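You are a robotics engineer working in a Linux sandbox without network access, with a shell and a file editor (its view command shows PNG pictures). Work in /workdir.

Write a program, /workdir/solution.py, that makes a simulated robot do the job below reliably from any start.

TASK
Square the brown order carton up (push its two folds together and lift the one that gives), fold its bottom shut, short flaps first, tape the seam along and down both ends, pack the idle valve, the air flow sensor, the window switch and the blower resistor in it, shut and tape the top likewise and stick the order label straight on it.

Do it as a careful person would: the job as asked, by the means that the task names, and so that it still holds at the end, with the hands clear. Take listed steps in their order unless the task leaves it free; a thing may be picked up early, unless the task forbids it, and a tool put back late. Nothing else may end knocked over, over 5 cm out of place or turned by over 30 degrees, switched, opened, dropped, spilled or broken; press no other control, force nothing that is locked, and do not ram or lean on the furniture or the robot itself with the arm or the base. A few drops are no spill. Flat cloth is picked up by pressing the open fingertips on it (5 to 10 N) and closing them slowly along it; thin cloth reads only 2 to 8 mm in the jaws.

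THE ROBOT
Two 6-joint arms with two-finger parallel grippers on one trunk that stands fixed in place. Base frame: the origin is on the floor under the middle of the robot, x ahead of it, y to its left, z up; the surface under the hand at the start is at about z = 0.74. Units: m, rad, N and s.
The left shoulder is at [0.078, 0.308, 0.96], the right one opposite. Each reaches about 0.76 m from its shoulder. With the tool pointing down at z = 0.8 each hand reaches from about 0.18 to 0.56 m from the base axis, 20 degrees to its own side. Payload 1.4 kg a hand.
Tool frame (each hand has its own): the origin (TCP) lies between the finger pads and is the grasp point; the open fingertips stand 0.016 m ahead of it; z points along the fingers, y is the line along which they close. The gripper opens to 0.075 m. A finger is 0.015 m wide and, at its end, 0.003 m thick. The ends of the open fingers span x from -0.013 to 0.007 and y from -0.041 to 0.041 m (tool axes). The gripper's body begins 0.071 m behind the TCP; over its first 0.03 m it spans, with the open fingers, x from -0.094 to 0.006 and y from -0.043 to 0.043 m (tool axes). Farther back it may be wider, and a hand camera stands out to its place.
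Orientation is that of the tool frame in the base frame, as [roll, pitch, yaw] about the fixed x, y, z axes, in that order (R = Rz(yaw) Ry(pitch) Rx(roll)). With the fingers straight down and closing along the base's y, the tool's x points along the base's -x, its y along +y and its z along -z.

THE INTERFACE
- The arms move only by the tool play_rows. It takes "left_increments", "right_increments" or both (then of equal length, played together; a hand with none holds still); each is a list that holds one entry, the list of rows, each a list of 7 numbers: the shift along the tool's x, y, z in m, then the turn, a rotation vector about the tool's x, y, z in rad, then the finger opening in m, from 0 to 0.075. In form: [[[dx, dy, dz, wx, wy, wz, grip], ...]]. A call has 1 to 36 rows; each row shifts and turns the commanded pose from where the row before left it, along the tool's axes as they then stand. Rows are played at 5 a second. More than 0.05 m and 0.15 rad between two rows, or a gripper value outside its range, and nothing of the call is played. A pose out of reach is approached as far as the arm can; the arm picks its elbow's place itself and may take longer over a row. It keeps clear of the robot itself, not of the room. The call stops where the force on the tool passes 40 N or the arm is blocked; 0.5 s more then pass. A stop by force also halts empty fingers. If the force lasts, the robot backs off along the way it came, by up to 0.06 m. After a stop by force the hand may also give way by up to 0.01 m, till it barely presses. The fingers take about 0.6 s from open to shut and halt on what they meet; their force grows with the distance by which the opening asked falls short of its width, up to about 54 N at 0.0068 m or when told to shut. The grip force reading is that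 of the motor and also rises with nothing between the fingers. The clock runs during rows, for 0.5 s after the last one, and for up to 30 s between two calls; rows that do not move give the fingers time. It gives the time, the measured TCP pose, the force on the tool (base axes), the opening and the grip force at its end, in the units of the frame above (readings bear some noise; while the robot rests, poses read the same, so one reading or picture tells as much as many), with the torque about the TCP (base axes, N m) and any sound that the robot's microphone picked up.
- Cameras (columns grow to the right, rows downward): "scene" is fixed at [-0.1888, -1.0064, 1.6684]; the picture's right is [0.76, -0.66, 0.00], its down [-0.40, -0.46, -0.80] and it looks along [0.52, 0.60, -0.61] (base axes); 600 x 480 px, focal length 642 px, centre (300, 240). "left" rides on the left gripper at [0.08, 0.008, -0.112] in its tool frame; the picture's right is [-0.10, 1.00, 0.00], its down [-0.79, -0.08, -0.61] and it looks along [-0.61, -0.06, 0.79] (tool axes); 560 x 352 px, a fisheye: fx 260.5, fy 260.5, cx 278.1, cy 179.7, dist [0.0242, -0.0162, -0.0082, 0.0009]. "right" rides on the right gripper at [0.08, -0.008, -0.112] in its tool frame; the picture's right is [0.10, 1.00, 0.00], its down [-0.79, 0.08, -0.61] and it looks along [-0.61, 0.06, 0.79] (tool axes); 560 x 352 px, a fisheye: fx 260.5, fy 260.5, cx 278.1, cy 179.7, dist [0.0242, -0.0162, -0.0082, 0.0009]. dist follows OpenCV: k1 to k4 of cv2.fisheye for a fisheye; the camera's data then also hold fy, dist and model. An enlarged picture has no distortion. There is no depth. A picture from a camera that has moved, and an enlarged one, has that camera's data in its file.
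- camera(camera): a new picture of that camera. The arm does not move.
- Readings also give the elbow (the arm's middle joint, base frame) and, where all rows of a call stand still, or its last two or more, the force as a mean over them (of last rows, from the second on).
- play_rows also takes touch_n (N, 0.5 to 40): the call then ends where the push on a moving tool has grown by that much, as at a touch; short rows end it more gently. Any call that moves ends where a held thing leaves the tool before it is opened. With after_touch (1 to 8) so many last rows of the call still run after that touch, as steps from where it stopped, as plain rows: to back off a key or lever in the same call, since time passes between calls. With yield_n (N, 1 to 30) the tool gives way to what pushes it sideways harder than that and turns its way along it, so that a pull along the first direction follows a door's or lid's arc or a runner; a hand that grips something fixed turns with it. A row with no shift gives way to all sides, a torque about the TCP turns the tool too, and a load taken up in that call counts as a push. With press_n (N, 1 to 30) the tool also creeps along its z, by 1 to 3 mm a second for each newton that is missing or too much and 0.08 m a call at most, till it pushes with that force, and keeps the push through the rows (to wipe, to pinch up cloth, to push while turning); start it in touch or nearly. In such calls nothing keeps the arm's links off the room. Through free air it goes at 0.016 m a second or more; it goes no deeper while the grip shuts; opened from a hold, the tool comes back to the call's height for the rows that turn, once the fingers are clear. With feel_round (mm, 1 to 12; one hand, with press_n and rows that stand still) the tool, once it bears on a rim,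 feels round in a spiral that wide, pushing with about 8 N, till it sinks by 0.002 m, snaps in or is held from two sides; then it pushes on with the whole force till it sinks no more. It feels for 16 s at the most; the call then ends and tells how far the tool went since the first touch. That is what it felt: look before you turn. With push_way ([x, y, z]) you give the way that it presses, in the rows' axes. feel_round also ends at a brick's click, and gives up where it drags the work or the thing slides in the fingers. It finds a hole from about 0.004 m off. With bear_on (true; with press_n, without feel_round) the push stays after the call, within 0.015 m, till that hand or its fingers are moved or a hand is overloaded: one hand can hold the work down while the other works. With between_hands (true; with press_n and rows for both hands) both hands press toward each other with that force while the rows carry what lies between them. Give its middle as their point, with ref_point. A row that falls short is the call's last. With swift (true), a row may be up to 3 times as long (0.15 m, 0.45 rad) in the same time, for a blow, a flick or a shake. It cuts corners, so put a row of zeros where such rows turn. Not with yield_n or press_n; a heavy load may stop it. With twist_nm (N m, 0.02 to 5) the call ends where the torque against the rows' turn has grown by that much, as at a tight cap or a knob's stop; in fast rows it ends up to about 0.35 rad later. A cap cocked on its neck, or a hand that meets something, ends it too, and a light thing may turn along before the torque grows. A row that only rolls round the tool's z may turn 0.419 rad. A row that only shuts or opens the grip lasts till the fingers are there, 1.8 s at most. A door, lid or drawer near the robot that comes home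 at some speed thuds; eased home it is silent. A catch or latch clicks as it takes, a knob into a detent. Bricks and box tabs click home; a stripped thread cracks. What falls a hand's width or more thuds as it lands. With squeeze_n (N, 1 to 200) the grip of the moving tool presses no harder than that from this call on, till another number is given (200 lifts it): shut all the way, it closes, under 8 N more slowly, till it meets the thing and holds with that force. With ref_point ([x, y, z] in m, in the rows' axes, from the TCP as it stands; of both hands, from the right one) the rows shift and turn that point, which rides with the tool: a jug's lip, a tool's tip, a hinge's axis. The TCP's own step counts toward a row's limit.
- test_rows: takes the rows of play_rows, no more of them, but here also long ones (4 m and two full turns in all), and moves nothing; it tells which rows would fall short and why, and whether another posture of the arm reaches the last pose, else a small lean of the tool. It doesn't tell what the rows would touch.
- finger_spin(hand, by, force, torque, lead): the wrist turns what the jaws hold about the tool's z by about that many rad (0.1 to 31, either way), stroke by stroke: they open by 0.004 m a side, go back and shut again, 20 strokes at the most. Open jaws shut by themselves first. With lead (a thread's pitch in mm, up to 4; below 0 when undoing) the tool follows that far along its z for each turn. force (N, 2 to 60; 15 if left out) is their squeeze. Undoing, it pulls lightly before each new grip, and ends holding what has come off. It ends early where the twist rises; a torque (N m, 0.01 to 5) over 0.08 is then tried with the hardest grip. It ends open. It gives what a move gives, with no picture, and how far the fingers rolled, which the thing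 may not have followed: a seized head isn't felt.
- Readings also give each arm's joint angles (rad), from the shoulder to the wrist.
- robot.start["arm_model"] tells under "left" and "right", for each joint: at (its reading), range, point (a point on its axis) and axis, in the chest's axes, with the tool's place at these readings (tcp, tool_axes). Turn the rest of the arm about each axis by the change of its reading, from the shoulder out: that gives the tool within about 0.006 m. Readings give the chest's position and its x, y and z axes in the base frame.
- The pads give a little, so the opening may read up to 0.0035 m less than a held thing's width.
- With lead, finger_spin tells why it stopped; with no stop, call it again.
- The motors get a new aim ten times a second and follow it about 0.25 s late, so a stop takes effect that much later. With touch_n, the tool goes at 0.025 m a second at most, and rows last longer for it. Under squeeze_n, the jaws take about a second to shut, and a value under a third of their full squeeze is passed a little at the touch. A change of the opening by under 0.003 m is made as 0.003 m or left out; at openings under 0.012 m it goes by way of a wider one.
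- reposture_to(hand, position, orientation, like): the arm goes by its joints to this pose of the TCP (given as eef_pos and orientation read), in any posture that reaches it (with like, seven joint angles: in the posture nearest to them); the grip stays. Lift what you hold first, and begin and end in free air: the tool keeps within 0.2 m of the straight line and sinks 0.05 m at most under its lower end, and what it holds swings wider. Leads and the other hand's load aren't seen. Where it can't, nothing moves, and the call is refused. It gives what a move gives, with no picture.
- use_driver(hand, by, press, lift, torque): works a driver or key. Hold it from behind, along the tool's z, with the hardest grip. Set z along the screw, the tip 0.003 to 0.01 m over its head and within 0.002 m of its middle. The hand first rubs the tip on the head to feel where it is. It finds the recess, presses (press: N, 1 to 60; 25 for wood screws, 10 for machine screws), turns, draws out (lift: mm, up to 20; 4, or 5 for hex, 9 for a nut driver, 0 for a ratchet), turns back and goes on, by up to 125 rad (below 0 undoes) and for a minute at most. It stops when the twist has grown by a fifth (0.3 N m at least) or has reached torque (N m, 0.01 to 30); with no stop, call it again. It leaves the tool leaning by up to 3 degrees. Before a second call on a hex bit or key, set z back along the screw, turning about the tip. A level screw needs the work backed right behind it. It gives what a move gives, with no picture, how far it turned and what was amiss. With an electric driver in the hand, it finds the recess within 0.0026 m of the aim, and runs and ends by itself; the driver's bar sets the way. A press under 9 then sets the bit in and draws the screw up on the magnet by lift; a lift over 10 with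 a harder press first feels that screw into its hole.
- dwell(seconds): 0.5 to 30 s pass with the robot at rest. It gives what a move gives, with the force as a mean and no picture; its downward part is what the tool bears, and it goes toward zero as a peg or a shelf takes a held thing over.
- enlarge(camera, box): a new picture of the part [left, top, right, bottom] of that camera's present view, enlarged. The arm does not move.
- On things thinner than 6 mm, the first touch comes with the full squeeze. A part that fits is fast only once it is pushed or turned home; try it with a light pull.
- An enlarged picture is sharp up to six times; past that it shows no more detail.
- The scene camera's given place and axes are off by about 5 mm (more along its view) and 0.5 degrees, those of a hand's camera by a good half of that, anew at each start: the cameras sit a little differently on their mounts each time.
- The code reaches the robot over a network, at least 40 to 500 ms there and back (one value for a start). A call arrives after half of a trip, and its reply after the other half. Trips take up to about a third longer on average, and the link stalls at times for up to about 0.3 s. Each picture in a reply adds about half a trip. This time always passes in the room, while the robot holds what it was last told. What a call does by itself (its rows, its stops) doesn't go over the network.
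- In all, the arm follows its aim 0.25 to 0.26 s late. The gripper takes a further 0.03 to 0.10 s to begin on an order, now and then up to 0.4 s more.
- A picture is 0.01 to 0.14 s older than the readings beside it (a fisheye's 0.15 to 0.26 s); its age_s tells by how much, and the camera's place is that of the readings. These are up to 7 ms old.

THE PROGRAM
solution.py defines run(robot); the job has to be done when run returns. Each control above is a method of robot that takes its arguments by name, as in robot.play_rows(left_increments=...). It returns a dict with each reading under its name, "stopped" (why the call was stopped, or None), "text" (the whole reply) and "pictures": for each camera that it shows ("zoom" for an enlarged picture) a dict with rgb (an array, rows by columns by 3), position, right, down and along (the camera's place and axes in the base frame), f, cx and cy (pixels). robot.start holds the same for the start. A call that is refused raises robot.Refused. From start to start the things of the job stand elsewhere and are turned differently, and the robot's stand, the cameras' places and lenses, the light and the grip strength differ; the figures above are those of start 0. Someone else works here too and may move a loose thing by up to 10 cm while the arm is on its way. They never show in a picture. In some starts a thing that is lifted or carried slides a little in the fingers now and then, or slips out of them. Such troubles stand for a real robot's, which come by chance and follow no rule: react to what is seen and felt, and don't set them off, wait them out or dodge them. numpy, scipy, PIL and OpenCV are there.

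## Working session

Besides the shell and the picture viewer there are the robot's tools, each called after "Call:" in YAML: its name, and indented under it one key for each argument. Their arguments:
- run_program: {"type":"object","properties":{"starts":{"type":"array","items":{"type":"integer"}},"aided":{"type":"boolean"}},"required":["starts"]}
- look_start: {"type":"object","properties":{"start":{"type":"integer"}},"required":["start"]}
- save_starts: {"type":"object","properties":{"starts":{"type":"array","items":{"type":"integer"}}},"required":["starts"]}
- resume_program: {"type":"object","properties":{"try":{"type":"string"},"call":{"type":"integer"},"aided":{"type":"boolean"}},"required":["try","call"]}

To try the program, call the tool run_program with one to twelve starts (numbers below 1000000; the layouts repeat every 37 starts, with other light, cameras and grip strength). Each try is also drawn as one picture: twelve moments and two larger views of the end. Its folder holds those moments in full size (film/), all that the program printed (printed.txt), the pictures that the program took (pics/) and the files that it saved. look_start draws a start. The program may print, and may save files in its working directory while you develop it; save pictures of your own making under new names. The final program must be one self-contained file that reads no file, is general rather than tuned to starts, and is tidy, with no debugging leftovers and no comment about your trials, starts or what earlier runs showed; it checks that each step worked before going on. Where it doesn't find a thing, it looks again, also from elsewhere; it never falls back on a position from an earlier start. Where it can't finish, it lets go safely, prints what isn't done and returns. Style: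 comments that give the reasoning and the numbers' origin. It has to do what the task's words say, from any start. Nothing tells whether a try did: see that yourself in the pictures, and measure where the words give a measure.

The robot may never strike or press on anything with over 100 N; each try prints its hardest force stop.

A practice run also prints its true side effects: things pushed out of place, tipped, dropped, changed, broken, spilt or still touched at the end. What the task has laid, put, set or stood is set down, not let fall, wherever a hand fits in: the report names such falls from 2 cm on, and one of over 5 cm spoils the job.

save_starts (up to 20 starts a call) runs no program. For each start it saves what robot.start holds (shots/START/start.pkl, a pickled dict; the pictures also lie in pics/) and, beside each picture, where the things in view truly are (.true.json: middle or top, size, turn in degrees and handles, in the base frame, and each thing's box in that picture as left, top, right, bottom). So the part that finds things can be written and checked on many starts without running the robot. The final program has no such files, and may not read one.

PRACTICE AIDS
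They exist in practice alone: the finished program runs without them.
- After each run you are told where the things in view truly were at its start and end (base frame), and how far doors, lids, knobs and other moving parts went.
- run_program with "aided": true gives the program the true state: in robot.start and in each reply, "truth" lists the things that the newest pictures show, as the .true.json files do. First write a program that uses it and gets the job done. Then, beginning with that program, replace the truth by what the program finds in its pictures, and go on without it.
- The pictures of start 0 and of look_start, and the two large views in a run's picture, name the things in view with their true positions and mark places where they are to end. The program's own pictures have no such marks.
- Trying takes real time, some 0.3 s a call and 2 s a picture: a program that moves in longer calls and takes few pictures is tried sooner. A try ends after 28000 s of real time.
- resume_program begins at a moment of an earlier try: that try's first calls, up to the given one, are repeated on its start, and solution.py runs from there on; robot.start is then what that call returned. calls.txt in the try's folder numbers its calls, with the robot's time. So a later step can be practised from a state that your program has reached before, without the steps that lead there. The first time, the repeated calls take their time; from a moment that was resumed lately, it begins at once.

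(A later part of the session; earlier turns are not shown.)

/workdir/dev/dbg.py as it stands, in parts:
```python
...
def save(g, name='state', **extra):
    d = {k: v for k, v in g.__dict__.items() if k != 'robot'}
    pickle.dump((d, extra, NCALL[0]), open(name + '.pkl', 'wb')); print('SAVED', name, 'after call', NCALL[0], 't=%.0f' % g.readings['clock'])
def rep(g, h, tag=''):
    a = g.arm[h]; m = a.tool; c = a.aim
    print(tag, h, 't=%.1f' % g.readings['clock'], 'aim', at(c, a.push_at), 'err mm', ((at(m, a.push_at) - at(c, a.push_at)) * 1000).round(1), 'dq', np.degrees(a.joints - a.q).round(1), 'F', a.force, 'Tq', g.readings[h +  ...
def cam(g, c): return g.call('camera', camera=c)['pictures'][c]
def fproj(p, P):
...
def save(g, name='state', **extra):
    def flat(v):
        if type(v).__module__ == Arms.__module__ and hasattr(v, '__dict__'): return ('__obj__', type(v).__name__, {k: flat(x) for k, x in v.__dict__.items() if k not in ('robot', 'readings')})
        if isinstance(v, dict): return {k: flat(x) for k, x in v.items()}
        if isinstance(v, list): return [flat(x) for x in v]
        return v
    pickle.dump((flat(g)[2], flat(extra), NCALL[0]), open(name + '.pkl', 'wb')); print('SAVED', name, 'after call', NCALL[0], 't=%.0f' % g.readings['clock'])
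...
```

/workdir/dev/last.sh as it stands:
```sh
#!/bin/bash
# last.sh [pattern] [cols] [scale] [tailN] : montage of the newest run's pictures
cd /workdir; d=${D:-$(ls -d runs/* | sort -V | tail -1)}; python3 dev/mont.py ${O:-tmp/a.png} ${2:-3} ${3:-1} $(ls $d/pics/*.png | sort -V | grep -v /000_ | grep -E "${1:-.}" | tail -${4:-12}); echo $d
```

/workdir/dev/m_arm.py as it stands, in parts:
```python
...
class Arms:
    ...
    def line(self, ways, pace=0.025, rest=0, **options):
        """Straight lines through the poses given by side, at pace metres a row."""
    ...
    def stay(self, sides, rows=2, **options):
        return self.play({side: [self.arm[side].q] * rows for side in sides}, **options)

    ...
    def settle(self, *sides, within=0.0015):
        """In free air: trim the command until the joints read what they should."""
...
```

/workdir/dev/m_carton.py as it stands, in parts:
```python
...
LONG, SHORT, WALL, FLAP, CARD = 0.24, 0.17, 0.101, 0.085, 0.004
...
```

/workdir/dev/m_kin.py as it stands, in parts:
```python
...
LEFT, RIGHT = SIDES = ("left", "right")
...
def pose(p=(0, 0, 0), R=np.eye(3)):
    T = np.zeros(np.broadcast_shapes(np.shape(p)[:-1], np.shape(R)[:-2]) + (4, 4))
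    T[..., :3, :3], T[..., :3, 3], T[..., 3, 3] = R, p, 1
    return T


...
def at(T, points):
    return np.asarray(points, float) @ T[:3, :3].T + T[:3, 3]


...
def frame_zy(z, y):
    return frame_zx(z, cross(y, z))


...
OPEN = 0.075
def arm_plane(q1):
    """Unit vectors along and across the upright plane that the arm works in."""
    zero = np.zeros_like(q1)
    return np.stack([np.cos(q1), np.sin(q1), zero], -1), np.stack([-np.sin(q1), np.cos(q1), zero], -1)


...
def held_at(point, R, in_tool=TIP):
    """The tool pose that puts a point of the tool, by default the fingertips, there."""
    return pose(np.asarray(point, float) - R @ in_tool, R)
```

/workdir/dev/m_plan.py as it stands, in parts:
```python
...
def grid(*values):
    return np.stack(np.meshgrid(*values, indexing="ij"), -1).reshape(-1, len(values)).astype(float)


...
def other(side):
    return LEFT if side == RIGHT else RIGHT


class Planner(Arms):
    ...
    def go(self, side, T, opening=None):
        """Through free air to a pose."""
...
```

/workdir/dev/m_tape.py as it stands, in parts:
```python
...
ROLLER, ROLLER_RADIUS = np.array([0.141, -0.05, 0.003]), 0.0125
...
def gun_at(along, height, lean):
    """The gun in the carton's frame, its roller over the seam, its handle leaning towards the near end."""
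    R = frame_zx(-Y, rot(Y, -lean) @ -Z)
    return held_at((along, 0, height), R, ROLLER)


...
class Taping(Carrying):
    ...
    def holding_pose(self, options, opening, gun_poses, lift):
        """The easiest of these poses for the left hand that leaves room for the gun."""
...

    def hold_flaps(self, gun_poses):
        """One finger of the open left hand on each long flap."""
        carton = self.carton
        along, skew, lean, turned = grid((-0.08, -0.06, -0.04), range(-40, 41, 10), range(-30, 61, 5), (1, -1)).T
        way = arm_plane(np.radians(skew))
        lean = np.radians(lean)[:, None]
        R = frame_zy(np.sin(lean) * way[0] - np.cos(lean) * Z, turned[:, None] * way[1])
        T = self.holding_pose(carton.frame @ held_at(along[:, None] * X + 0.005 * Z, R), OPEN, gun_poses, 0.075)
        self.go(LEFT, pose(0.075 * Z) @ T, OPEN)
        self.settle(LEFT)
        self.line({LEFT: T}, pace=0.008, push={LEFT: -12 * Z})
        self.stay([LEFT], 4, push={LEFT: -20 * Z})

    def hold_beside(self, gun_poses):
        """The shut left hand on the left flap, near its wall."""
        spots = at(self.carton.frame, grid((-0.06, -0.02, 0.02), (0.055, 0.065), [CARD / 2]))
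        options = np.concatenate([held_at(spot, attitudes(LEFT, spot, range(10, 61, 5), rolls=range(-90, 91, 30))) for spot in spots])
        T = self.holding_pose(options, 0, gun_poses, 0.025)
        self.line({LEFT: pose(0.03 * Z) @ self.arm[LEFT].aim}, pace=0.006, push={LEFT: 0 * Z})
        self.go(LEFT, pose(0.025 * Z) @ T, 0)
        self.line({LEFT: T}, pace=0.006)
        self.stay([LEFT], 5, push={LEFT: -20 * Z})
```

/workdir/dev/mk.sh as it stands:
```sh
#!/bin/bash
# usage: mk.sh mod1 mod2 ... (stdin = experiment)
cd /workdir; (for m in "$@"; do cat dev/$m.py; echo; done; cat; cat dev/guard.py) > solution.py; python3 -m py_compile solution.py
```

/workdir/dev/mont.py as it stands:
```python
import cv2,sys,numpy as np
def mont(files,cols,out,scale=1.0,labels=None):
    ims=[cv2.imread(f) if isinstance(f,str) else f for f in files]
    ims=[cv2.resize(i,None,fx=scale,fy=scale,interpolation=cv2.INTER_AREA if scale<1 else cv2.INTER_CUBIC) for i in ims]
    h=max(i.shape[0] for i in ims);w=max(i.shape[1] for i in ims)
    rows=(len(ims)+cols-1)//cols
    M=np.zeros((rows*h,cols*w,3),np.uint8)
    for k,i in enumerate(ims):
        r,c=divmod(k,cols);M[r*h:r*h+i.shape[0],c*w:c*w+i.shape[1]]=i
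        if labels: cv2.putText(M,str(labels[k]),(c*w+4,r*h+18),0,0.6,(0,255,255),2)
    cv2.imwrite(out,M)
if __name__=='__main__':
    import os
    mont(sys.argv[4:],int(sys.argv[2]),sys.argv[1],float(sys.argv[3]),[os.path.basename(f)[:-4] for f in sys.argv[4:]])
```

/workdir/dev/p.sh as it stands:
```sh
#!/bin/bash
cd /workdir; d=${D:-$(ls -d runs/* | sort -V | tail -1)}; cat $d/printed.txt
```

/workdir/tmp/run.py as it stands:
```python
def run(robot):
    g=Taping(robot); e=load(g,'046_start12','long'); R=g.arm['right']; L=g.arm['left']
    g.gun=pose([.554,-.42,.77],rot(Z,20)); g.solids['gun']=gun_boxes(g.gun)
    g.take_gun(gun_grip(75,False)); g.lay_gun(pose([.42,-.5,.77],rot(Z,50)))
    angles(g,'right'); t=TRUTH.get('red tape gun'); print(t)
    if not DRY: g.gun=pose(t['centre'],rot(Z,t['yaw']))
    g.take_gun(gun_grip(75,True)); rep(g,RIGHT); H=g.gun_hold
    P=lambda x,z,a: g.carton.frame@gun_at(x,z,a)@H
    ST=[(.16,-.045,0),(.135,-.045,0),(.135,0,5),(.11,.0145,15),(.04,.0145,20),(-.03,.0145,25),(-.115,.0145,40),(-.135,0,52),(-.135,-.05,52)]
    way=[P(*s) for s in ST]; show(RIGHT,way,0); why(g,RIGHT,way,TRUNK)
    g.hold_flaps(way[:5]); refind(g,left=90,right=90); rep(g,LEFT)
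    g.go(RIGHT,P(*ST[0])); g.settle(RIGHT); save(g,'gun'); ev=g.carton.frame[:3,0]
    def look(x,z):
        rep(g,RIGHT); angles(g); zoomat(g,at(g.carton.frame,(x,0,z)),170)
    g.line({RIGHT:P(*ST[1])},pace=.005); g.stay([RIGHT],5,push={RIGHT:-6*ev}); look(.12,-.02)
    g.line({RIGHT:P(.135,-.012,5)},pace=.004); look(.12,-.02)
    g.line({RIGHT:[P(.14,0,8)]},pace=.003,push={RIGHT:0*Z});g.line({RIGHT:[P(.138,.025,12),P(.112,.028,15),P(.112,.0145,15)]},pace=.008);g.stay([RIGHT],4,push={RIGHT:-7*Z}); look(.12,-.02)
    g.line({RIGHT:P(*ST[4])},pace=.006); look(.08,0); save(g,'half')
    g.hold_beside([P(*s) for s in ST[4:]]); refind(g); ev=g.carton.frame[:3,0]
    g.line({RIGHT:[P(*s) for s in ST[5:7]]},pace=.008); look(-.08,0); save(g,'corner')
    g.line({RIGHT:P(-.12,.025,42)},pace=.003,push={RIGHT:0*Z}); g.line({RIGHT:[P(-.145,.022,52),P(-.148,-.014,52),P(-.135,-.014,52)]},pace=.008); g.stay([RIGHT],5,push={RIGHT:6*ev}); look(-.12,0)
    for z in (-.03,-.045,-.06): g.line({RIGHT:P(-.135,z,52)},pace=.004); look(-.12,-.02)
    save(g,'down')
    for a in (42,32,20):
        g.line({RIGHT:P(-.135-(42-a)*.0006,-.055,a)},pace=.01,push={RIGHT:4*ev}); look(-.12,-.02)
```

```bash
cd /workdir && dev/last.sh 'zoom' 4 0.6 12; dev/p.sh | sed -E 's/ dq \[[^]]*\]//; s/ Tq.*//' | head -28 | cut -c1-170
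```

```text
runs/047_start12
   t=313.5 fbf=46 rbf=89 [0.462, -0.15, 0.922] -46.0
{'name': 'red tape gun', 'centre': [0.422, -0.501, 0.77], 'size': [0.307, 0.125, 0.058], 'yaw': 51.0, 'tilt': 0, 'foot_top_z': [0.741, 0.799], 'handles': [[0.376, -0.585,
 right t=329.2 aim [ 0.5496 -0.4229  0.803 ] err mm [ 1.9 -0.1  0.4] F [-0.9 -0.3 -6.1]
 worst 0.00 [(65, 53, -21), (66, 51, -19), (67, 48, -22), (71, 38, -27), (75, 24, -27), (76, 6, -27), (77, -30, -34), (77, -44, -44), (77, -44, -44)]
room 0.62 box0 ball36 62 | room 0.65 box0 ball36 62 | room 0.70 box0 ball36 62 | room 0.87 box0 ball36 62 | room 1.11 box0 ball36 62 | room 0.97 box0 ball36 62 | room 0.8
hold 0.2339555568825541 0.04278787300255486
   t=339.1 bbf=80 fbf=54 lbf=89 rbf=89 btf=-3 ftf=6 lw=89  box [ 0.455 -0.158  0.877] yaw -44.8 z [ 0.  0. -1.]
 left t=339.1 aim [ 0.4078 -0.0927  0.9328] err mm [-6.4 10.3 -2.6] F [-1.9  3.7 24.5]
SAVED gun after call 262 t=350
   >> [264] heard: rip
 right t=353.6 aim [ 0.551  -0.2533  0.8826] err mm [-2.   6.6  3.8] F [ 8.8 -6.1 -2.3]
   t=353.6 bbf=85 fbf=55 lbf=89 rbf=90 btf=-4 ftf=7 None None
   >> [268] heard: rip, rip
 right t=356.4 aim [ 0.551  -0.2533  0.9156] err mm [-5.   4.1 -1.2] F [ 4.1 -5.8 -8. ]
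   t=356.4 bbf=86 fbf=55 lbf=89 rbf=90 btf=-4 ftf=7 None None
 right t=362.6 aim [ 0.5347 -0.2371  0.9421] err mm [-2.3 -3.5 -2.8] F [ 3.7 -0.5  2.4]
   t=362.6 bbf=90 fbf=56 lbf=90 rbf=90 btf=-5 ftf=8 None None
 right t=366.4 aim [ 0.4836 -0.1864  0.9421] err mm [-4.1 -2.2 -3.8] F [5.9 0.2 4.2]
   t=366.4 bbf=90 fbf=35 lbf=95 rbf=90 ftf=3 None None
SAVED half after call 278 t=366
hold 0.5277666406557271 0.025136789902951505
   t=374.4 bbf=90 fbf=35 lbf=90 rbf=90 ftf=3 lw=89  box [ 0.458 -0.155  0.877] yaw -44.8 z [-0.  0. -1.]
   >> [286] heard: snap
 right t=380.9 aim [ 0.3764 -0.0744  0.9422] err mm [-4.8 -4.6 -4.4] F [ 0.4 -0.3  3. ]
   t=380.9 bbf=90 fbf=35 lbf=90 rbf=90 [0.457, -0.154, 0.922] -44.0
SAVED corner after call 288 t=381
 right t=387.8 aim [ 0.3622 -0.0603  0.9137] err mm [ 5.6 -2.7  9.5] F [-2.2  8.7 -3.7]
   t=387.8 bbf=90 fbf=35 lbf=90 rbf=90 [0.458, -0.156, 0.922] -44.0
```

View /workdir/tmp/a.png

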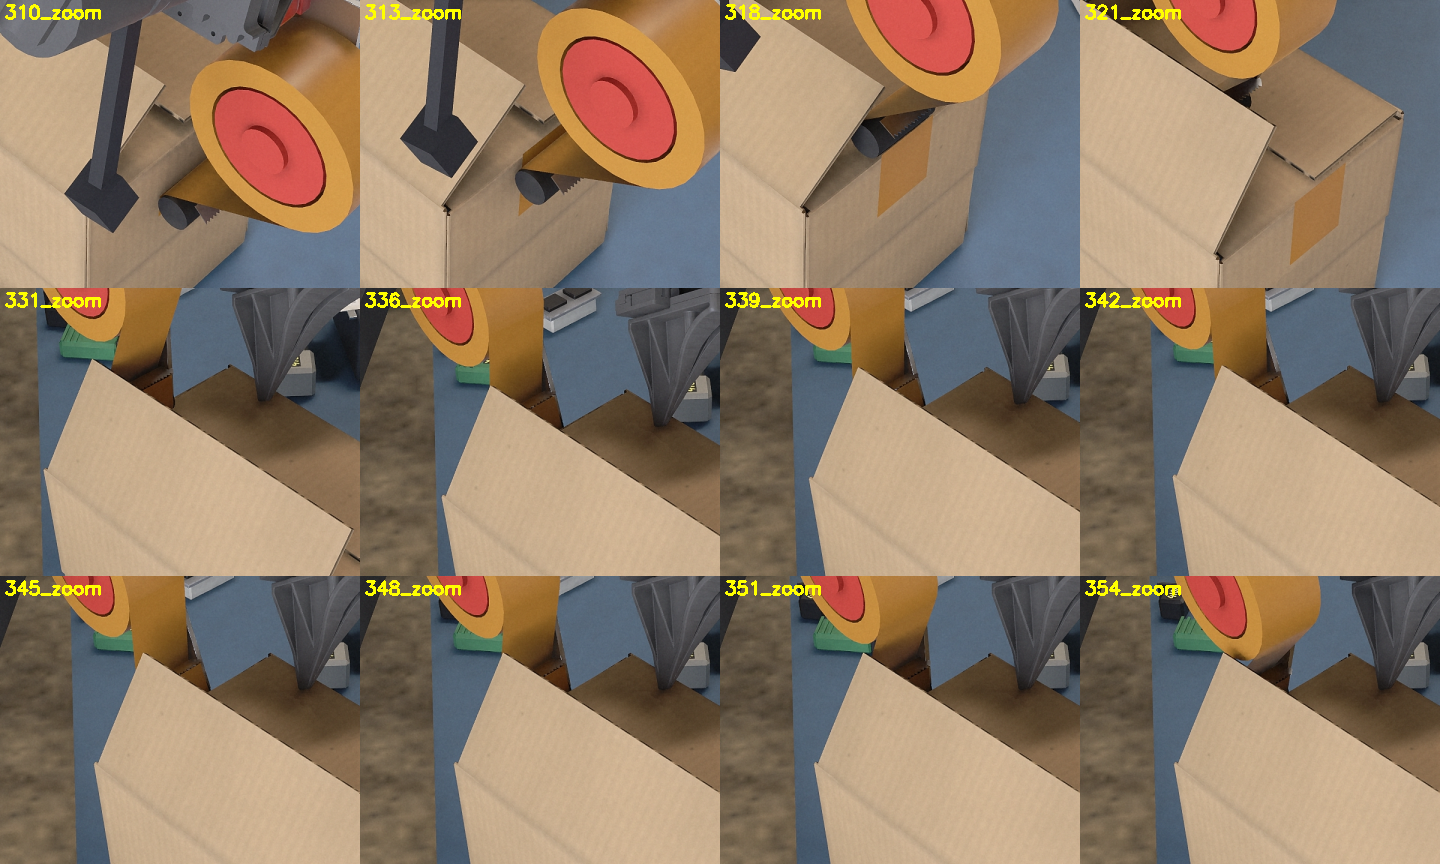

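```bash
cd /workdir && python3 - <<'E'
s=open('/workdir/dev/m_tape.py').read()
a=s.index('    def hold_flaps');b=s.index('    def hold_beside')
s=s[:a]+'''    def hold_flaps(self, gun_poses):
        """The long flaps spring back to 45 degrees. The gun's roller keeps the right one down, while the open left
        hand presses the left one shut with one finger and takes the right one over with the other."""
        carton = self.carton
        along, skew, lean, turned = grid((-0.08, -0.06, -0.04), range(-30, 31, 10), range(-30, 61, 5), (1, -1)).T
        way = arm_plane(np.radians(skew))
        lean = np.radians(lean)[:, None]
        R = frame_zy(np.sin(lean) * way[0] - np.cos(lean) * Z, turned[:, None] * way[1])
        press = carton.frame @ pose(-0.05 * Y) @ gun_at(0.06, CARD / 2 + ROLLER_RADIUS, 15) @ self.gun_hold
        T = self.holding_pose(carton.frame @ held_at(along[:, None] * X + (0, 0.012, CARD / 2), R), OPEN, gun_poses + [press], 0.06)
        self.go(RIGHT, pose(0.08 * Z) @ press)
        self.line({RIGHT: press}, pace=0.008, push={RIGHT: -6 * Z})
        self.go(LEFT, pose(0.06 * Z) @ T, OPEN)
        self.settle(LEFT)
        self.line({LEFT: T}, pace=0.008, push={LEFT: -10 * Z})
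        self.stay([LEFT], 4, push={LEFT: -17 * Z})
        self.line({RIGHT: pose(0.03 * Z) @ press}, pace=0.008, push={RIGHT: 0 * Z})

'''+s[b:]
s=s.replace("self.stay([LEFT], 5, push={LEFT: -20 * Z})","self.stay([LEFT], 5, push={LEFT: -16 * Z})")
open('/workdir/dev/m_tape.py','w').write(s)
s=open('/workdir/dev/dbg.py').read()
a=s.index("    print(tag, h, 't=");b=s.index("def cam(")
s=s[:a]+"    print(tag, h, 'err', ((at(m, a.push_at) - at(c, a.push_at)) @ (g.carton.frame[:3,:3] if hasattr(g,'carton') else np.eye(3)) * 1000).round(), 'F', a.force, 'gap', a.gap)\n"+s[b:]
open('/workdir/dev/dbg.py','w').write(s)
s=open('/workdir/tmp/run.py').read()
s=s.replace("rep(g,RIGHT); H=g.gun_hold","rep(g,RIGHT); H=g.gun_hold; save(g,'took')").replace("; print(t)","")
open('/workdir/tmp/run.py','w').write(s)
E
dev/mk.sh $(cat dev/mods) < tmp/run.py; time python3 dev/dry.py 2>&1 | tail -18
```

```text
 worst 0.00 [(65, 53, -21), (66, 51, -19), (67, 48, -22), (71, 38, -27), (75, 24, -27), (76, 6, -27), (77, -30, -34), (77, -44, -44), (77, -44, -44)]
room 0.62 box0 ball36 62 | room 0.65 box0 ball36 62 | room 0.70 box0 ball36 62 | room 0.87 box0 ball36 62 | room 1.11 box0 ball36 62 | room 0.97 box0 ball36 62 | room 0.88 box0 ball36 62 | room 0.77 box1 ball29 24 | room 0.66 box1 ball29 24
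hold 0.18991994804693757 0.03478596150126688
hold 0.7733111143603333 0.020793162486526073
dry ok

real	0m1.984s
user	0m1.995s
sys	0m0.102s
```

Call:
resume_program:
  try: "046_start12"
  call: 229
  aided: true

```text
start 12: the program ran to its end; ended at 414 s after 91 calls; force stops 0; side effects: wj carton is still touched; wj carton back bottom is still touched; wj tape gun is still touched; picture: runs/048_start12/film.png
truly, at the start (base frame, m): idle valve middle [0.483, 0.214, 0.759], turned 80.0 degrees; brown order carton inside top [0.418, 0.004, 0.829], turned -80.0 degrees; air flow sensor middle [0.234, 0.353, 0.754], turned 81.0 degrees; window switch middle [0.346, 0.389, 0.756], turned 45.0 degrees; blower resistor middle [0.275, 0.27, 0.756], turned 174.0 degrees; order label middle [0.566, 0.279, 0.816], turned -80.0 degrees; brown order carton front bottom flap middle [0.37, -0.005, 0.743], turned to 0.0 degrees (shut 90.0, open 0.0); brown order carton left bottom flap middle [0.367, 0.03, 0.749], turned to 0.0 degrees (shut 90.0, open 0.0); brown order carton back bottom flap middle [0.4, -0.172, 0.752], turned to 0.0 degrees (shut 90.0, open 0.0); brown order carton left wall middle [0.456, 0.046, 0.749], turned to 2.0 degrees (shut 90.0, open 0.0); brown order carton right bottom flap middle [0.41, -0.206, 0.746], turned to -0.0 degrees (shut 90.0, open 0.0); brown order carton back wall middle [0.492, -0.155, 0.752], turned to 178.0 degrees (shut 90.0, open 0.0); brown order carton right wall middle [0.498, -0.19, 0.746], turned to 2.0 degrees (shut 90.0, open 0.0); brown order carton left top flap middle [0.544, 0.062, 0.749], turned to 0.0 degrees (shut 90.0, open 0.0); brown order carton front top flap middle [0.554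, 0.028, 0.743], turned to 0.0 degrees (shut 90.0, open 0.0); label feeder middle [0.592, 0.284, 0.778], turned -80.0 degrees
truly, at the end (base frame, m): brown order carton middle [0.242, -0.171, 0.877], turned -48.0 degrees; idle valve middle [0.483, 0.223, 0.759], turned 93.0 degrees; brown order carton inside top [0.307, -0.113, 0.92], turned -48.0 degrees; air flow sensor middle [0.234, 0.353, 0.754], turned 81.0 degrees; window switch middle [0.346, 0.389, 0.756], turned 45.0 degrees; blower resistor middle [0.275, 0.27, 0.756], turned 174.0 degrees; order label middle [0.566, 0.28, 0.816], turned -80.0 degrees; brown order carton back bottom flap middle [0.407, -0.032, 0.935], turned to -73.0 degrees (shut 90.0, open 0.0); red tape gun middle [0.244, -0.052, 1.049], turned -43.0 degrees; brown order carton back wall middle [0.375, -0.06, 0.873], turned to 92.3 degrees (shut 90.0, open 0.0); brown order carton right bottom flap middle [0.363, -0.173, 0.923], turned to 88.6 degrees (shut 90.0, open 0.0); brown order carton back top flap middle [0.385, -0.052, 0.782], turned to -20.2 degrees (shut 90.0, open 0.0); brown order carton front bottom flap middle [0.262, -0.153, 0.963], turned to 35.2 degrees (shut 90.0, open 0.0); brown order carton left bottom flap middle [0.251, -0.053, 0.9], turned to 121.2 degrees (shut 90.0, open 0.0); brown order carton right wall middle [0.39, -0.207, 0.875], turned to 87.7 degrees (shut 90.0, open 0.0); brown order carton left wall middle [0.227, -0.025, 0.875], turned to 87.7 degrees (shut 90.0, open 0.0)
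truly, parts that move: brown order carton front bottom flap turns from 90 (shut) to 0 (open) degrees: 0 at the start, 0 to 73 on the way, 35.2 at the end; brown order carton left bottom flap turns from 90 (shut) to 0 (open) degrees: 0 at the start, 0 to 121.2 on the way, 121.2 at the end; brown order carton back bottom flap turns from 90 (shut) to 0 (open) degrees: 0 at the start, -73 to 78.7 on the way, -73 at the end; brown order carton left wall turns from 90 (shut) to 0 (open) degrees: 2 at the start, 2 to 91.8 on the way, 87.7 at the end; brown order carton right bottom flap turns from 90 (shut) to 0 (open) degrees: -0 at the start, -0 to 89.5 on the way, 88.6 at the end; brown order carton back wall turns from 90 (shut) to 0 (open) degrees: 178 at the start, 88.2 to 178 on the way, 92.3 at the end; brown order carton right wall turns from 90 (shut) to 0 (open) degrees: 2 at the start, 2 to 91.8 on the way, 87.7 at the end; brown order carton left top flap turns from 90 (shut) to 0 (open) degrees: 0 at the start, 0 to 0.8 on the way, 0.8 at the end
133, 0.922] -32.0
 right err [ 17.  -9. -13.] F [ 6.2 -1.6  0.1] gap 0.0218
   t=374.8 bbf=78 fbf=73 lbf=89 rbf=90 [0.485, -0.133, 0.922] -32.0
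 right err [ 77. -35. -19.] F [13.7 -6.7 -1.5] gap 0.0218
   t=378.6 bbf=79 fbf=72 lbf=89 rbf=90 [0.476, -0.134, 0.924] -33.0
SAVED half after call 285 t=379
hold 0.397933515559443 0.030380524656385844
   >> [286] heard: rip, snap
   >> [287] stopped in row 16 (left hand): the held thing left the tool; the commanded pose is now the measured one
   t=390.3 bbf=-57 fbf=46 lbf=89 rbf=88 btf=-19 lw=88  box [ 0.337 -0.129  0.879] yaw -43.9 z [-0.03  0.01 -1.  ]
 right err [ 53. -38. -32.] F [ 7.  -9.3 -7.6] gap 0.0218
   t=401.0 bbf=-72 fbf=32 lbf=97 rbf=89 btf=-20 [0.307, -0.113, 0.92] -48.0
SAVED corner after call 297 t=401
   >> [299] right hand out of reach, approached as far as the arm can: row 7 (row 7: the arm would meet the robot's body; short by 0.007 m and 0.017 rad)
   >> [300] right hand out of reach, approached as far as the arm can: row 1 (row 1: the arm would meet the robot's body; short by 0.017 m and 0.07 rad)
 right err [-0. -0.  0.] F [ 3.1 -4.2 -6.5] gap 0.0218
   t=405.6 bbf=-73 fbf=35 lbf=92 rbf=89 btf=-20 [0.307, -0.113, 0.92] -48.0
   >> [303] right hand out of reach, approached as far as the arm can: row 1 (row 1: the arm would meet the robot's body; short by 0.015 m and 0.052 rad)
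 right err [-0. -0.  0.] F [ 2.4 -5.1 -7.1] gap 0.0218
   t=406.5 bbf=-73 fbf=35 lbf=92 rbf=89 btf=-20 [0.307, -0.113, 0.92] -48.0
   >> [306] right hand out of reach, approached as far as the arm can: row 1 (row 1: the arm would meet the robot's body; short by 0.013 m and 0.052 rad)
 right err [-0. -0.  0.] F [ 3.1 -5.3 -7. ] gap 0.0218
   t=407.5 bbf=-73 fbf=35 lbf=92 rbf=89 btf=-20 [0.307, -0.113, 0.92] -48.0
   >> [309] right hand out of reach, approached as far as the arm can: row 1 (row 1: the arm would meet the robot's body; short by 0.012 m and 0.052 rad)
 right err [-0. -0.  0.] F [ 3.1 -5.  -6.5] gap 0.0218
   t=408.5 bbf=-73 fbf=35 lbf=92 rbf=89 btf=-20 [0.307, -0.113, 0.92] -48.0
SAVED down after call 311 t=408
 right err [ 46. -12.  33.] F [-0.1  4.7 -2.1] gap 0.0218
   t=410.5 bbf=-73 fbf=35 lbf=115 rbf=89 btf=-20 [0.307, -0.113, 0.92] -48.0
 right err [ 55. -13.  32.] F [-1.3  2.6 -3.2] gap 0.0218
   t=412.2 bbf=-73 fbf=35 lbf=117 rbf=89 btf=-20 [0.307, -0.113, 0.92] -48.0
 right err [60. -9. 28.] F [-0.9  2.6 -0.3] gap 0.0218
   t=414.2 bbf=-73 fbf=35 lbf=121 rbf=89 btf=-20 [0.307, -0.113, 0.92] -48.0
```

```bash
cd /workdir && dev/last.sh 'zoom' 4 0.6 12; dev/p.sh | head -12 | cut -c1-120
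```

```text
runs/048_start12
   t=315.7 fbf=46 rbf=89 None None
 right err [-0.  1. -2.] F [ 0.  -0.5 -7.2] gap 0.0218
SAVED took after call 252 t=331
 worst 0.00 [(65, 53, -21), (66, 51, -19), (67, 48, -22), (71, 38, -27), (75, 24, -27), (76, 6, -27), (77, -30, -34), (7
room 0.62 box0 ball36 62 | room 0.65 box0 ball36 62 | room 0.70 box0 ball36 62 | room 0.87 box0 ball36 62 | room 1.11 bo
hold 0.18991994804693757 0.03478596150126688
   t=354.7 bbf=78 fbf=73 lbf=89 rbf=90 lw=88  box [ 0.488 -0.134  0.877] yaw -32.2 z [ 0. -0. -1.]
 left err [-2. 13.  9.] F [ 0.   3.1 18.6] gap 0.0741
SAVED gun after call 269 t=362
 right err [-6.  2. -8.] F [14.2 -5.3 -2. ] gap 0.0218
   t=365.7 bbf=78 fbf=73 lbf=89 rbf=90 [0.485, -0.133, 0.922] -32.0
   >> [275] heard: rip
```

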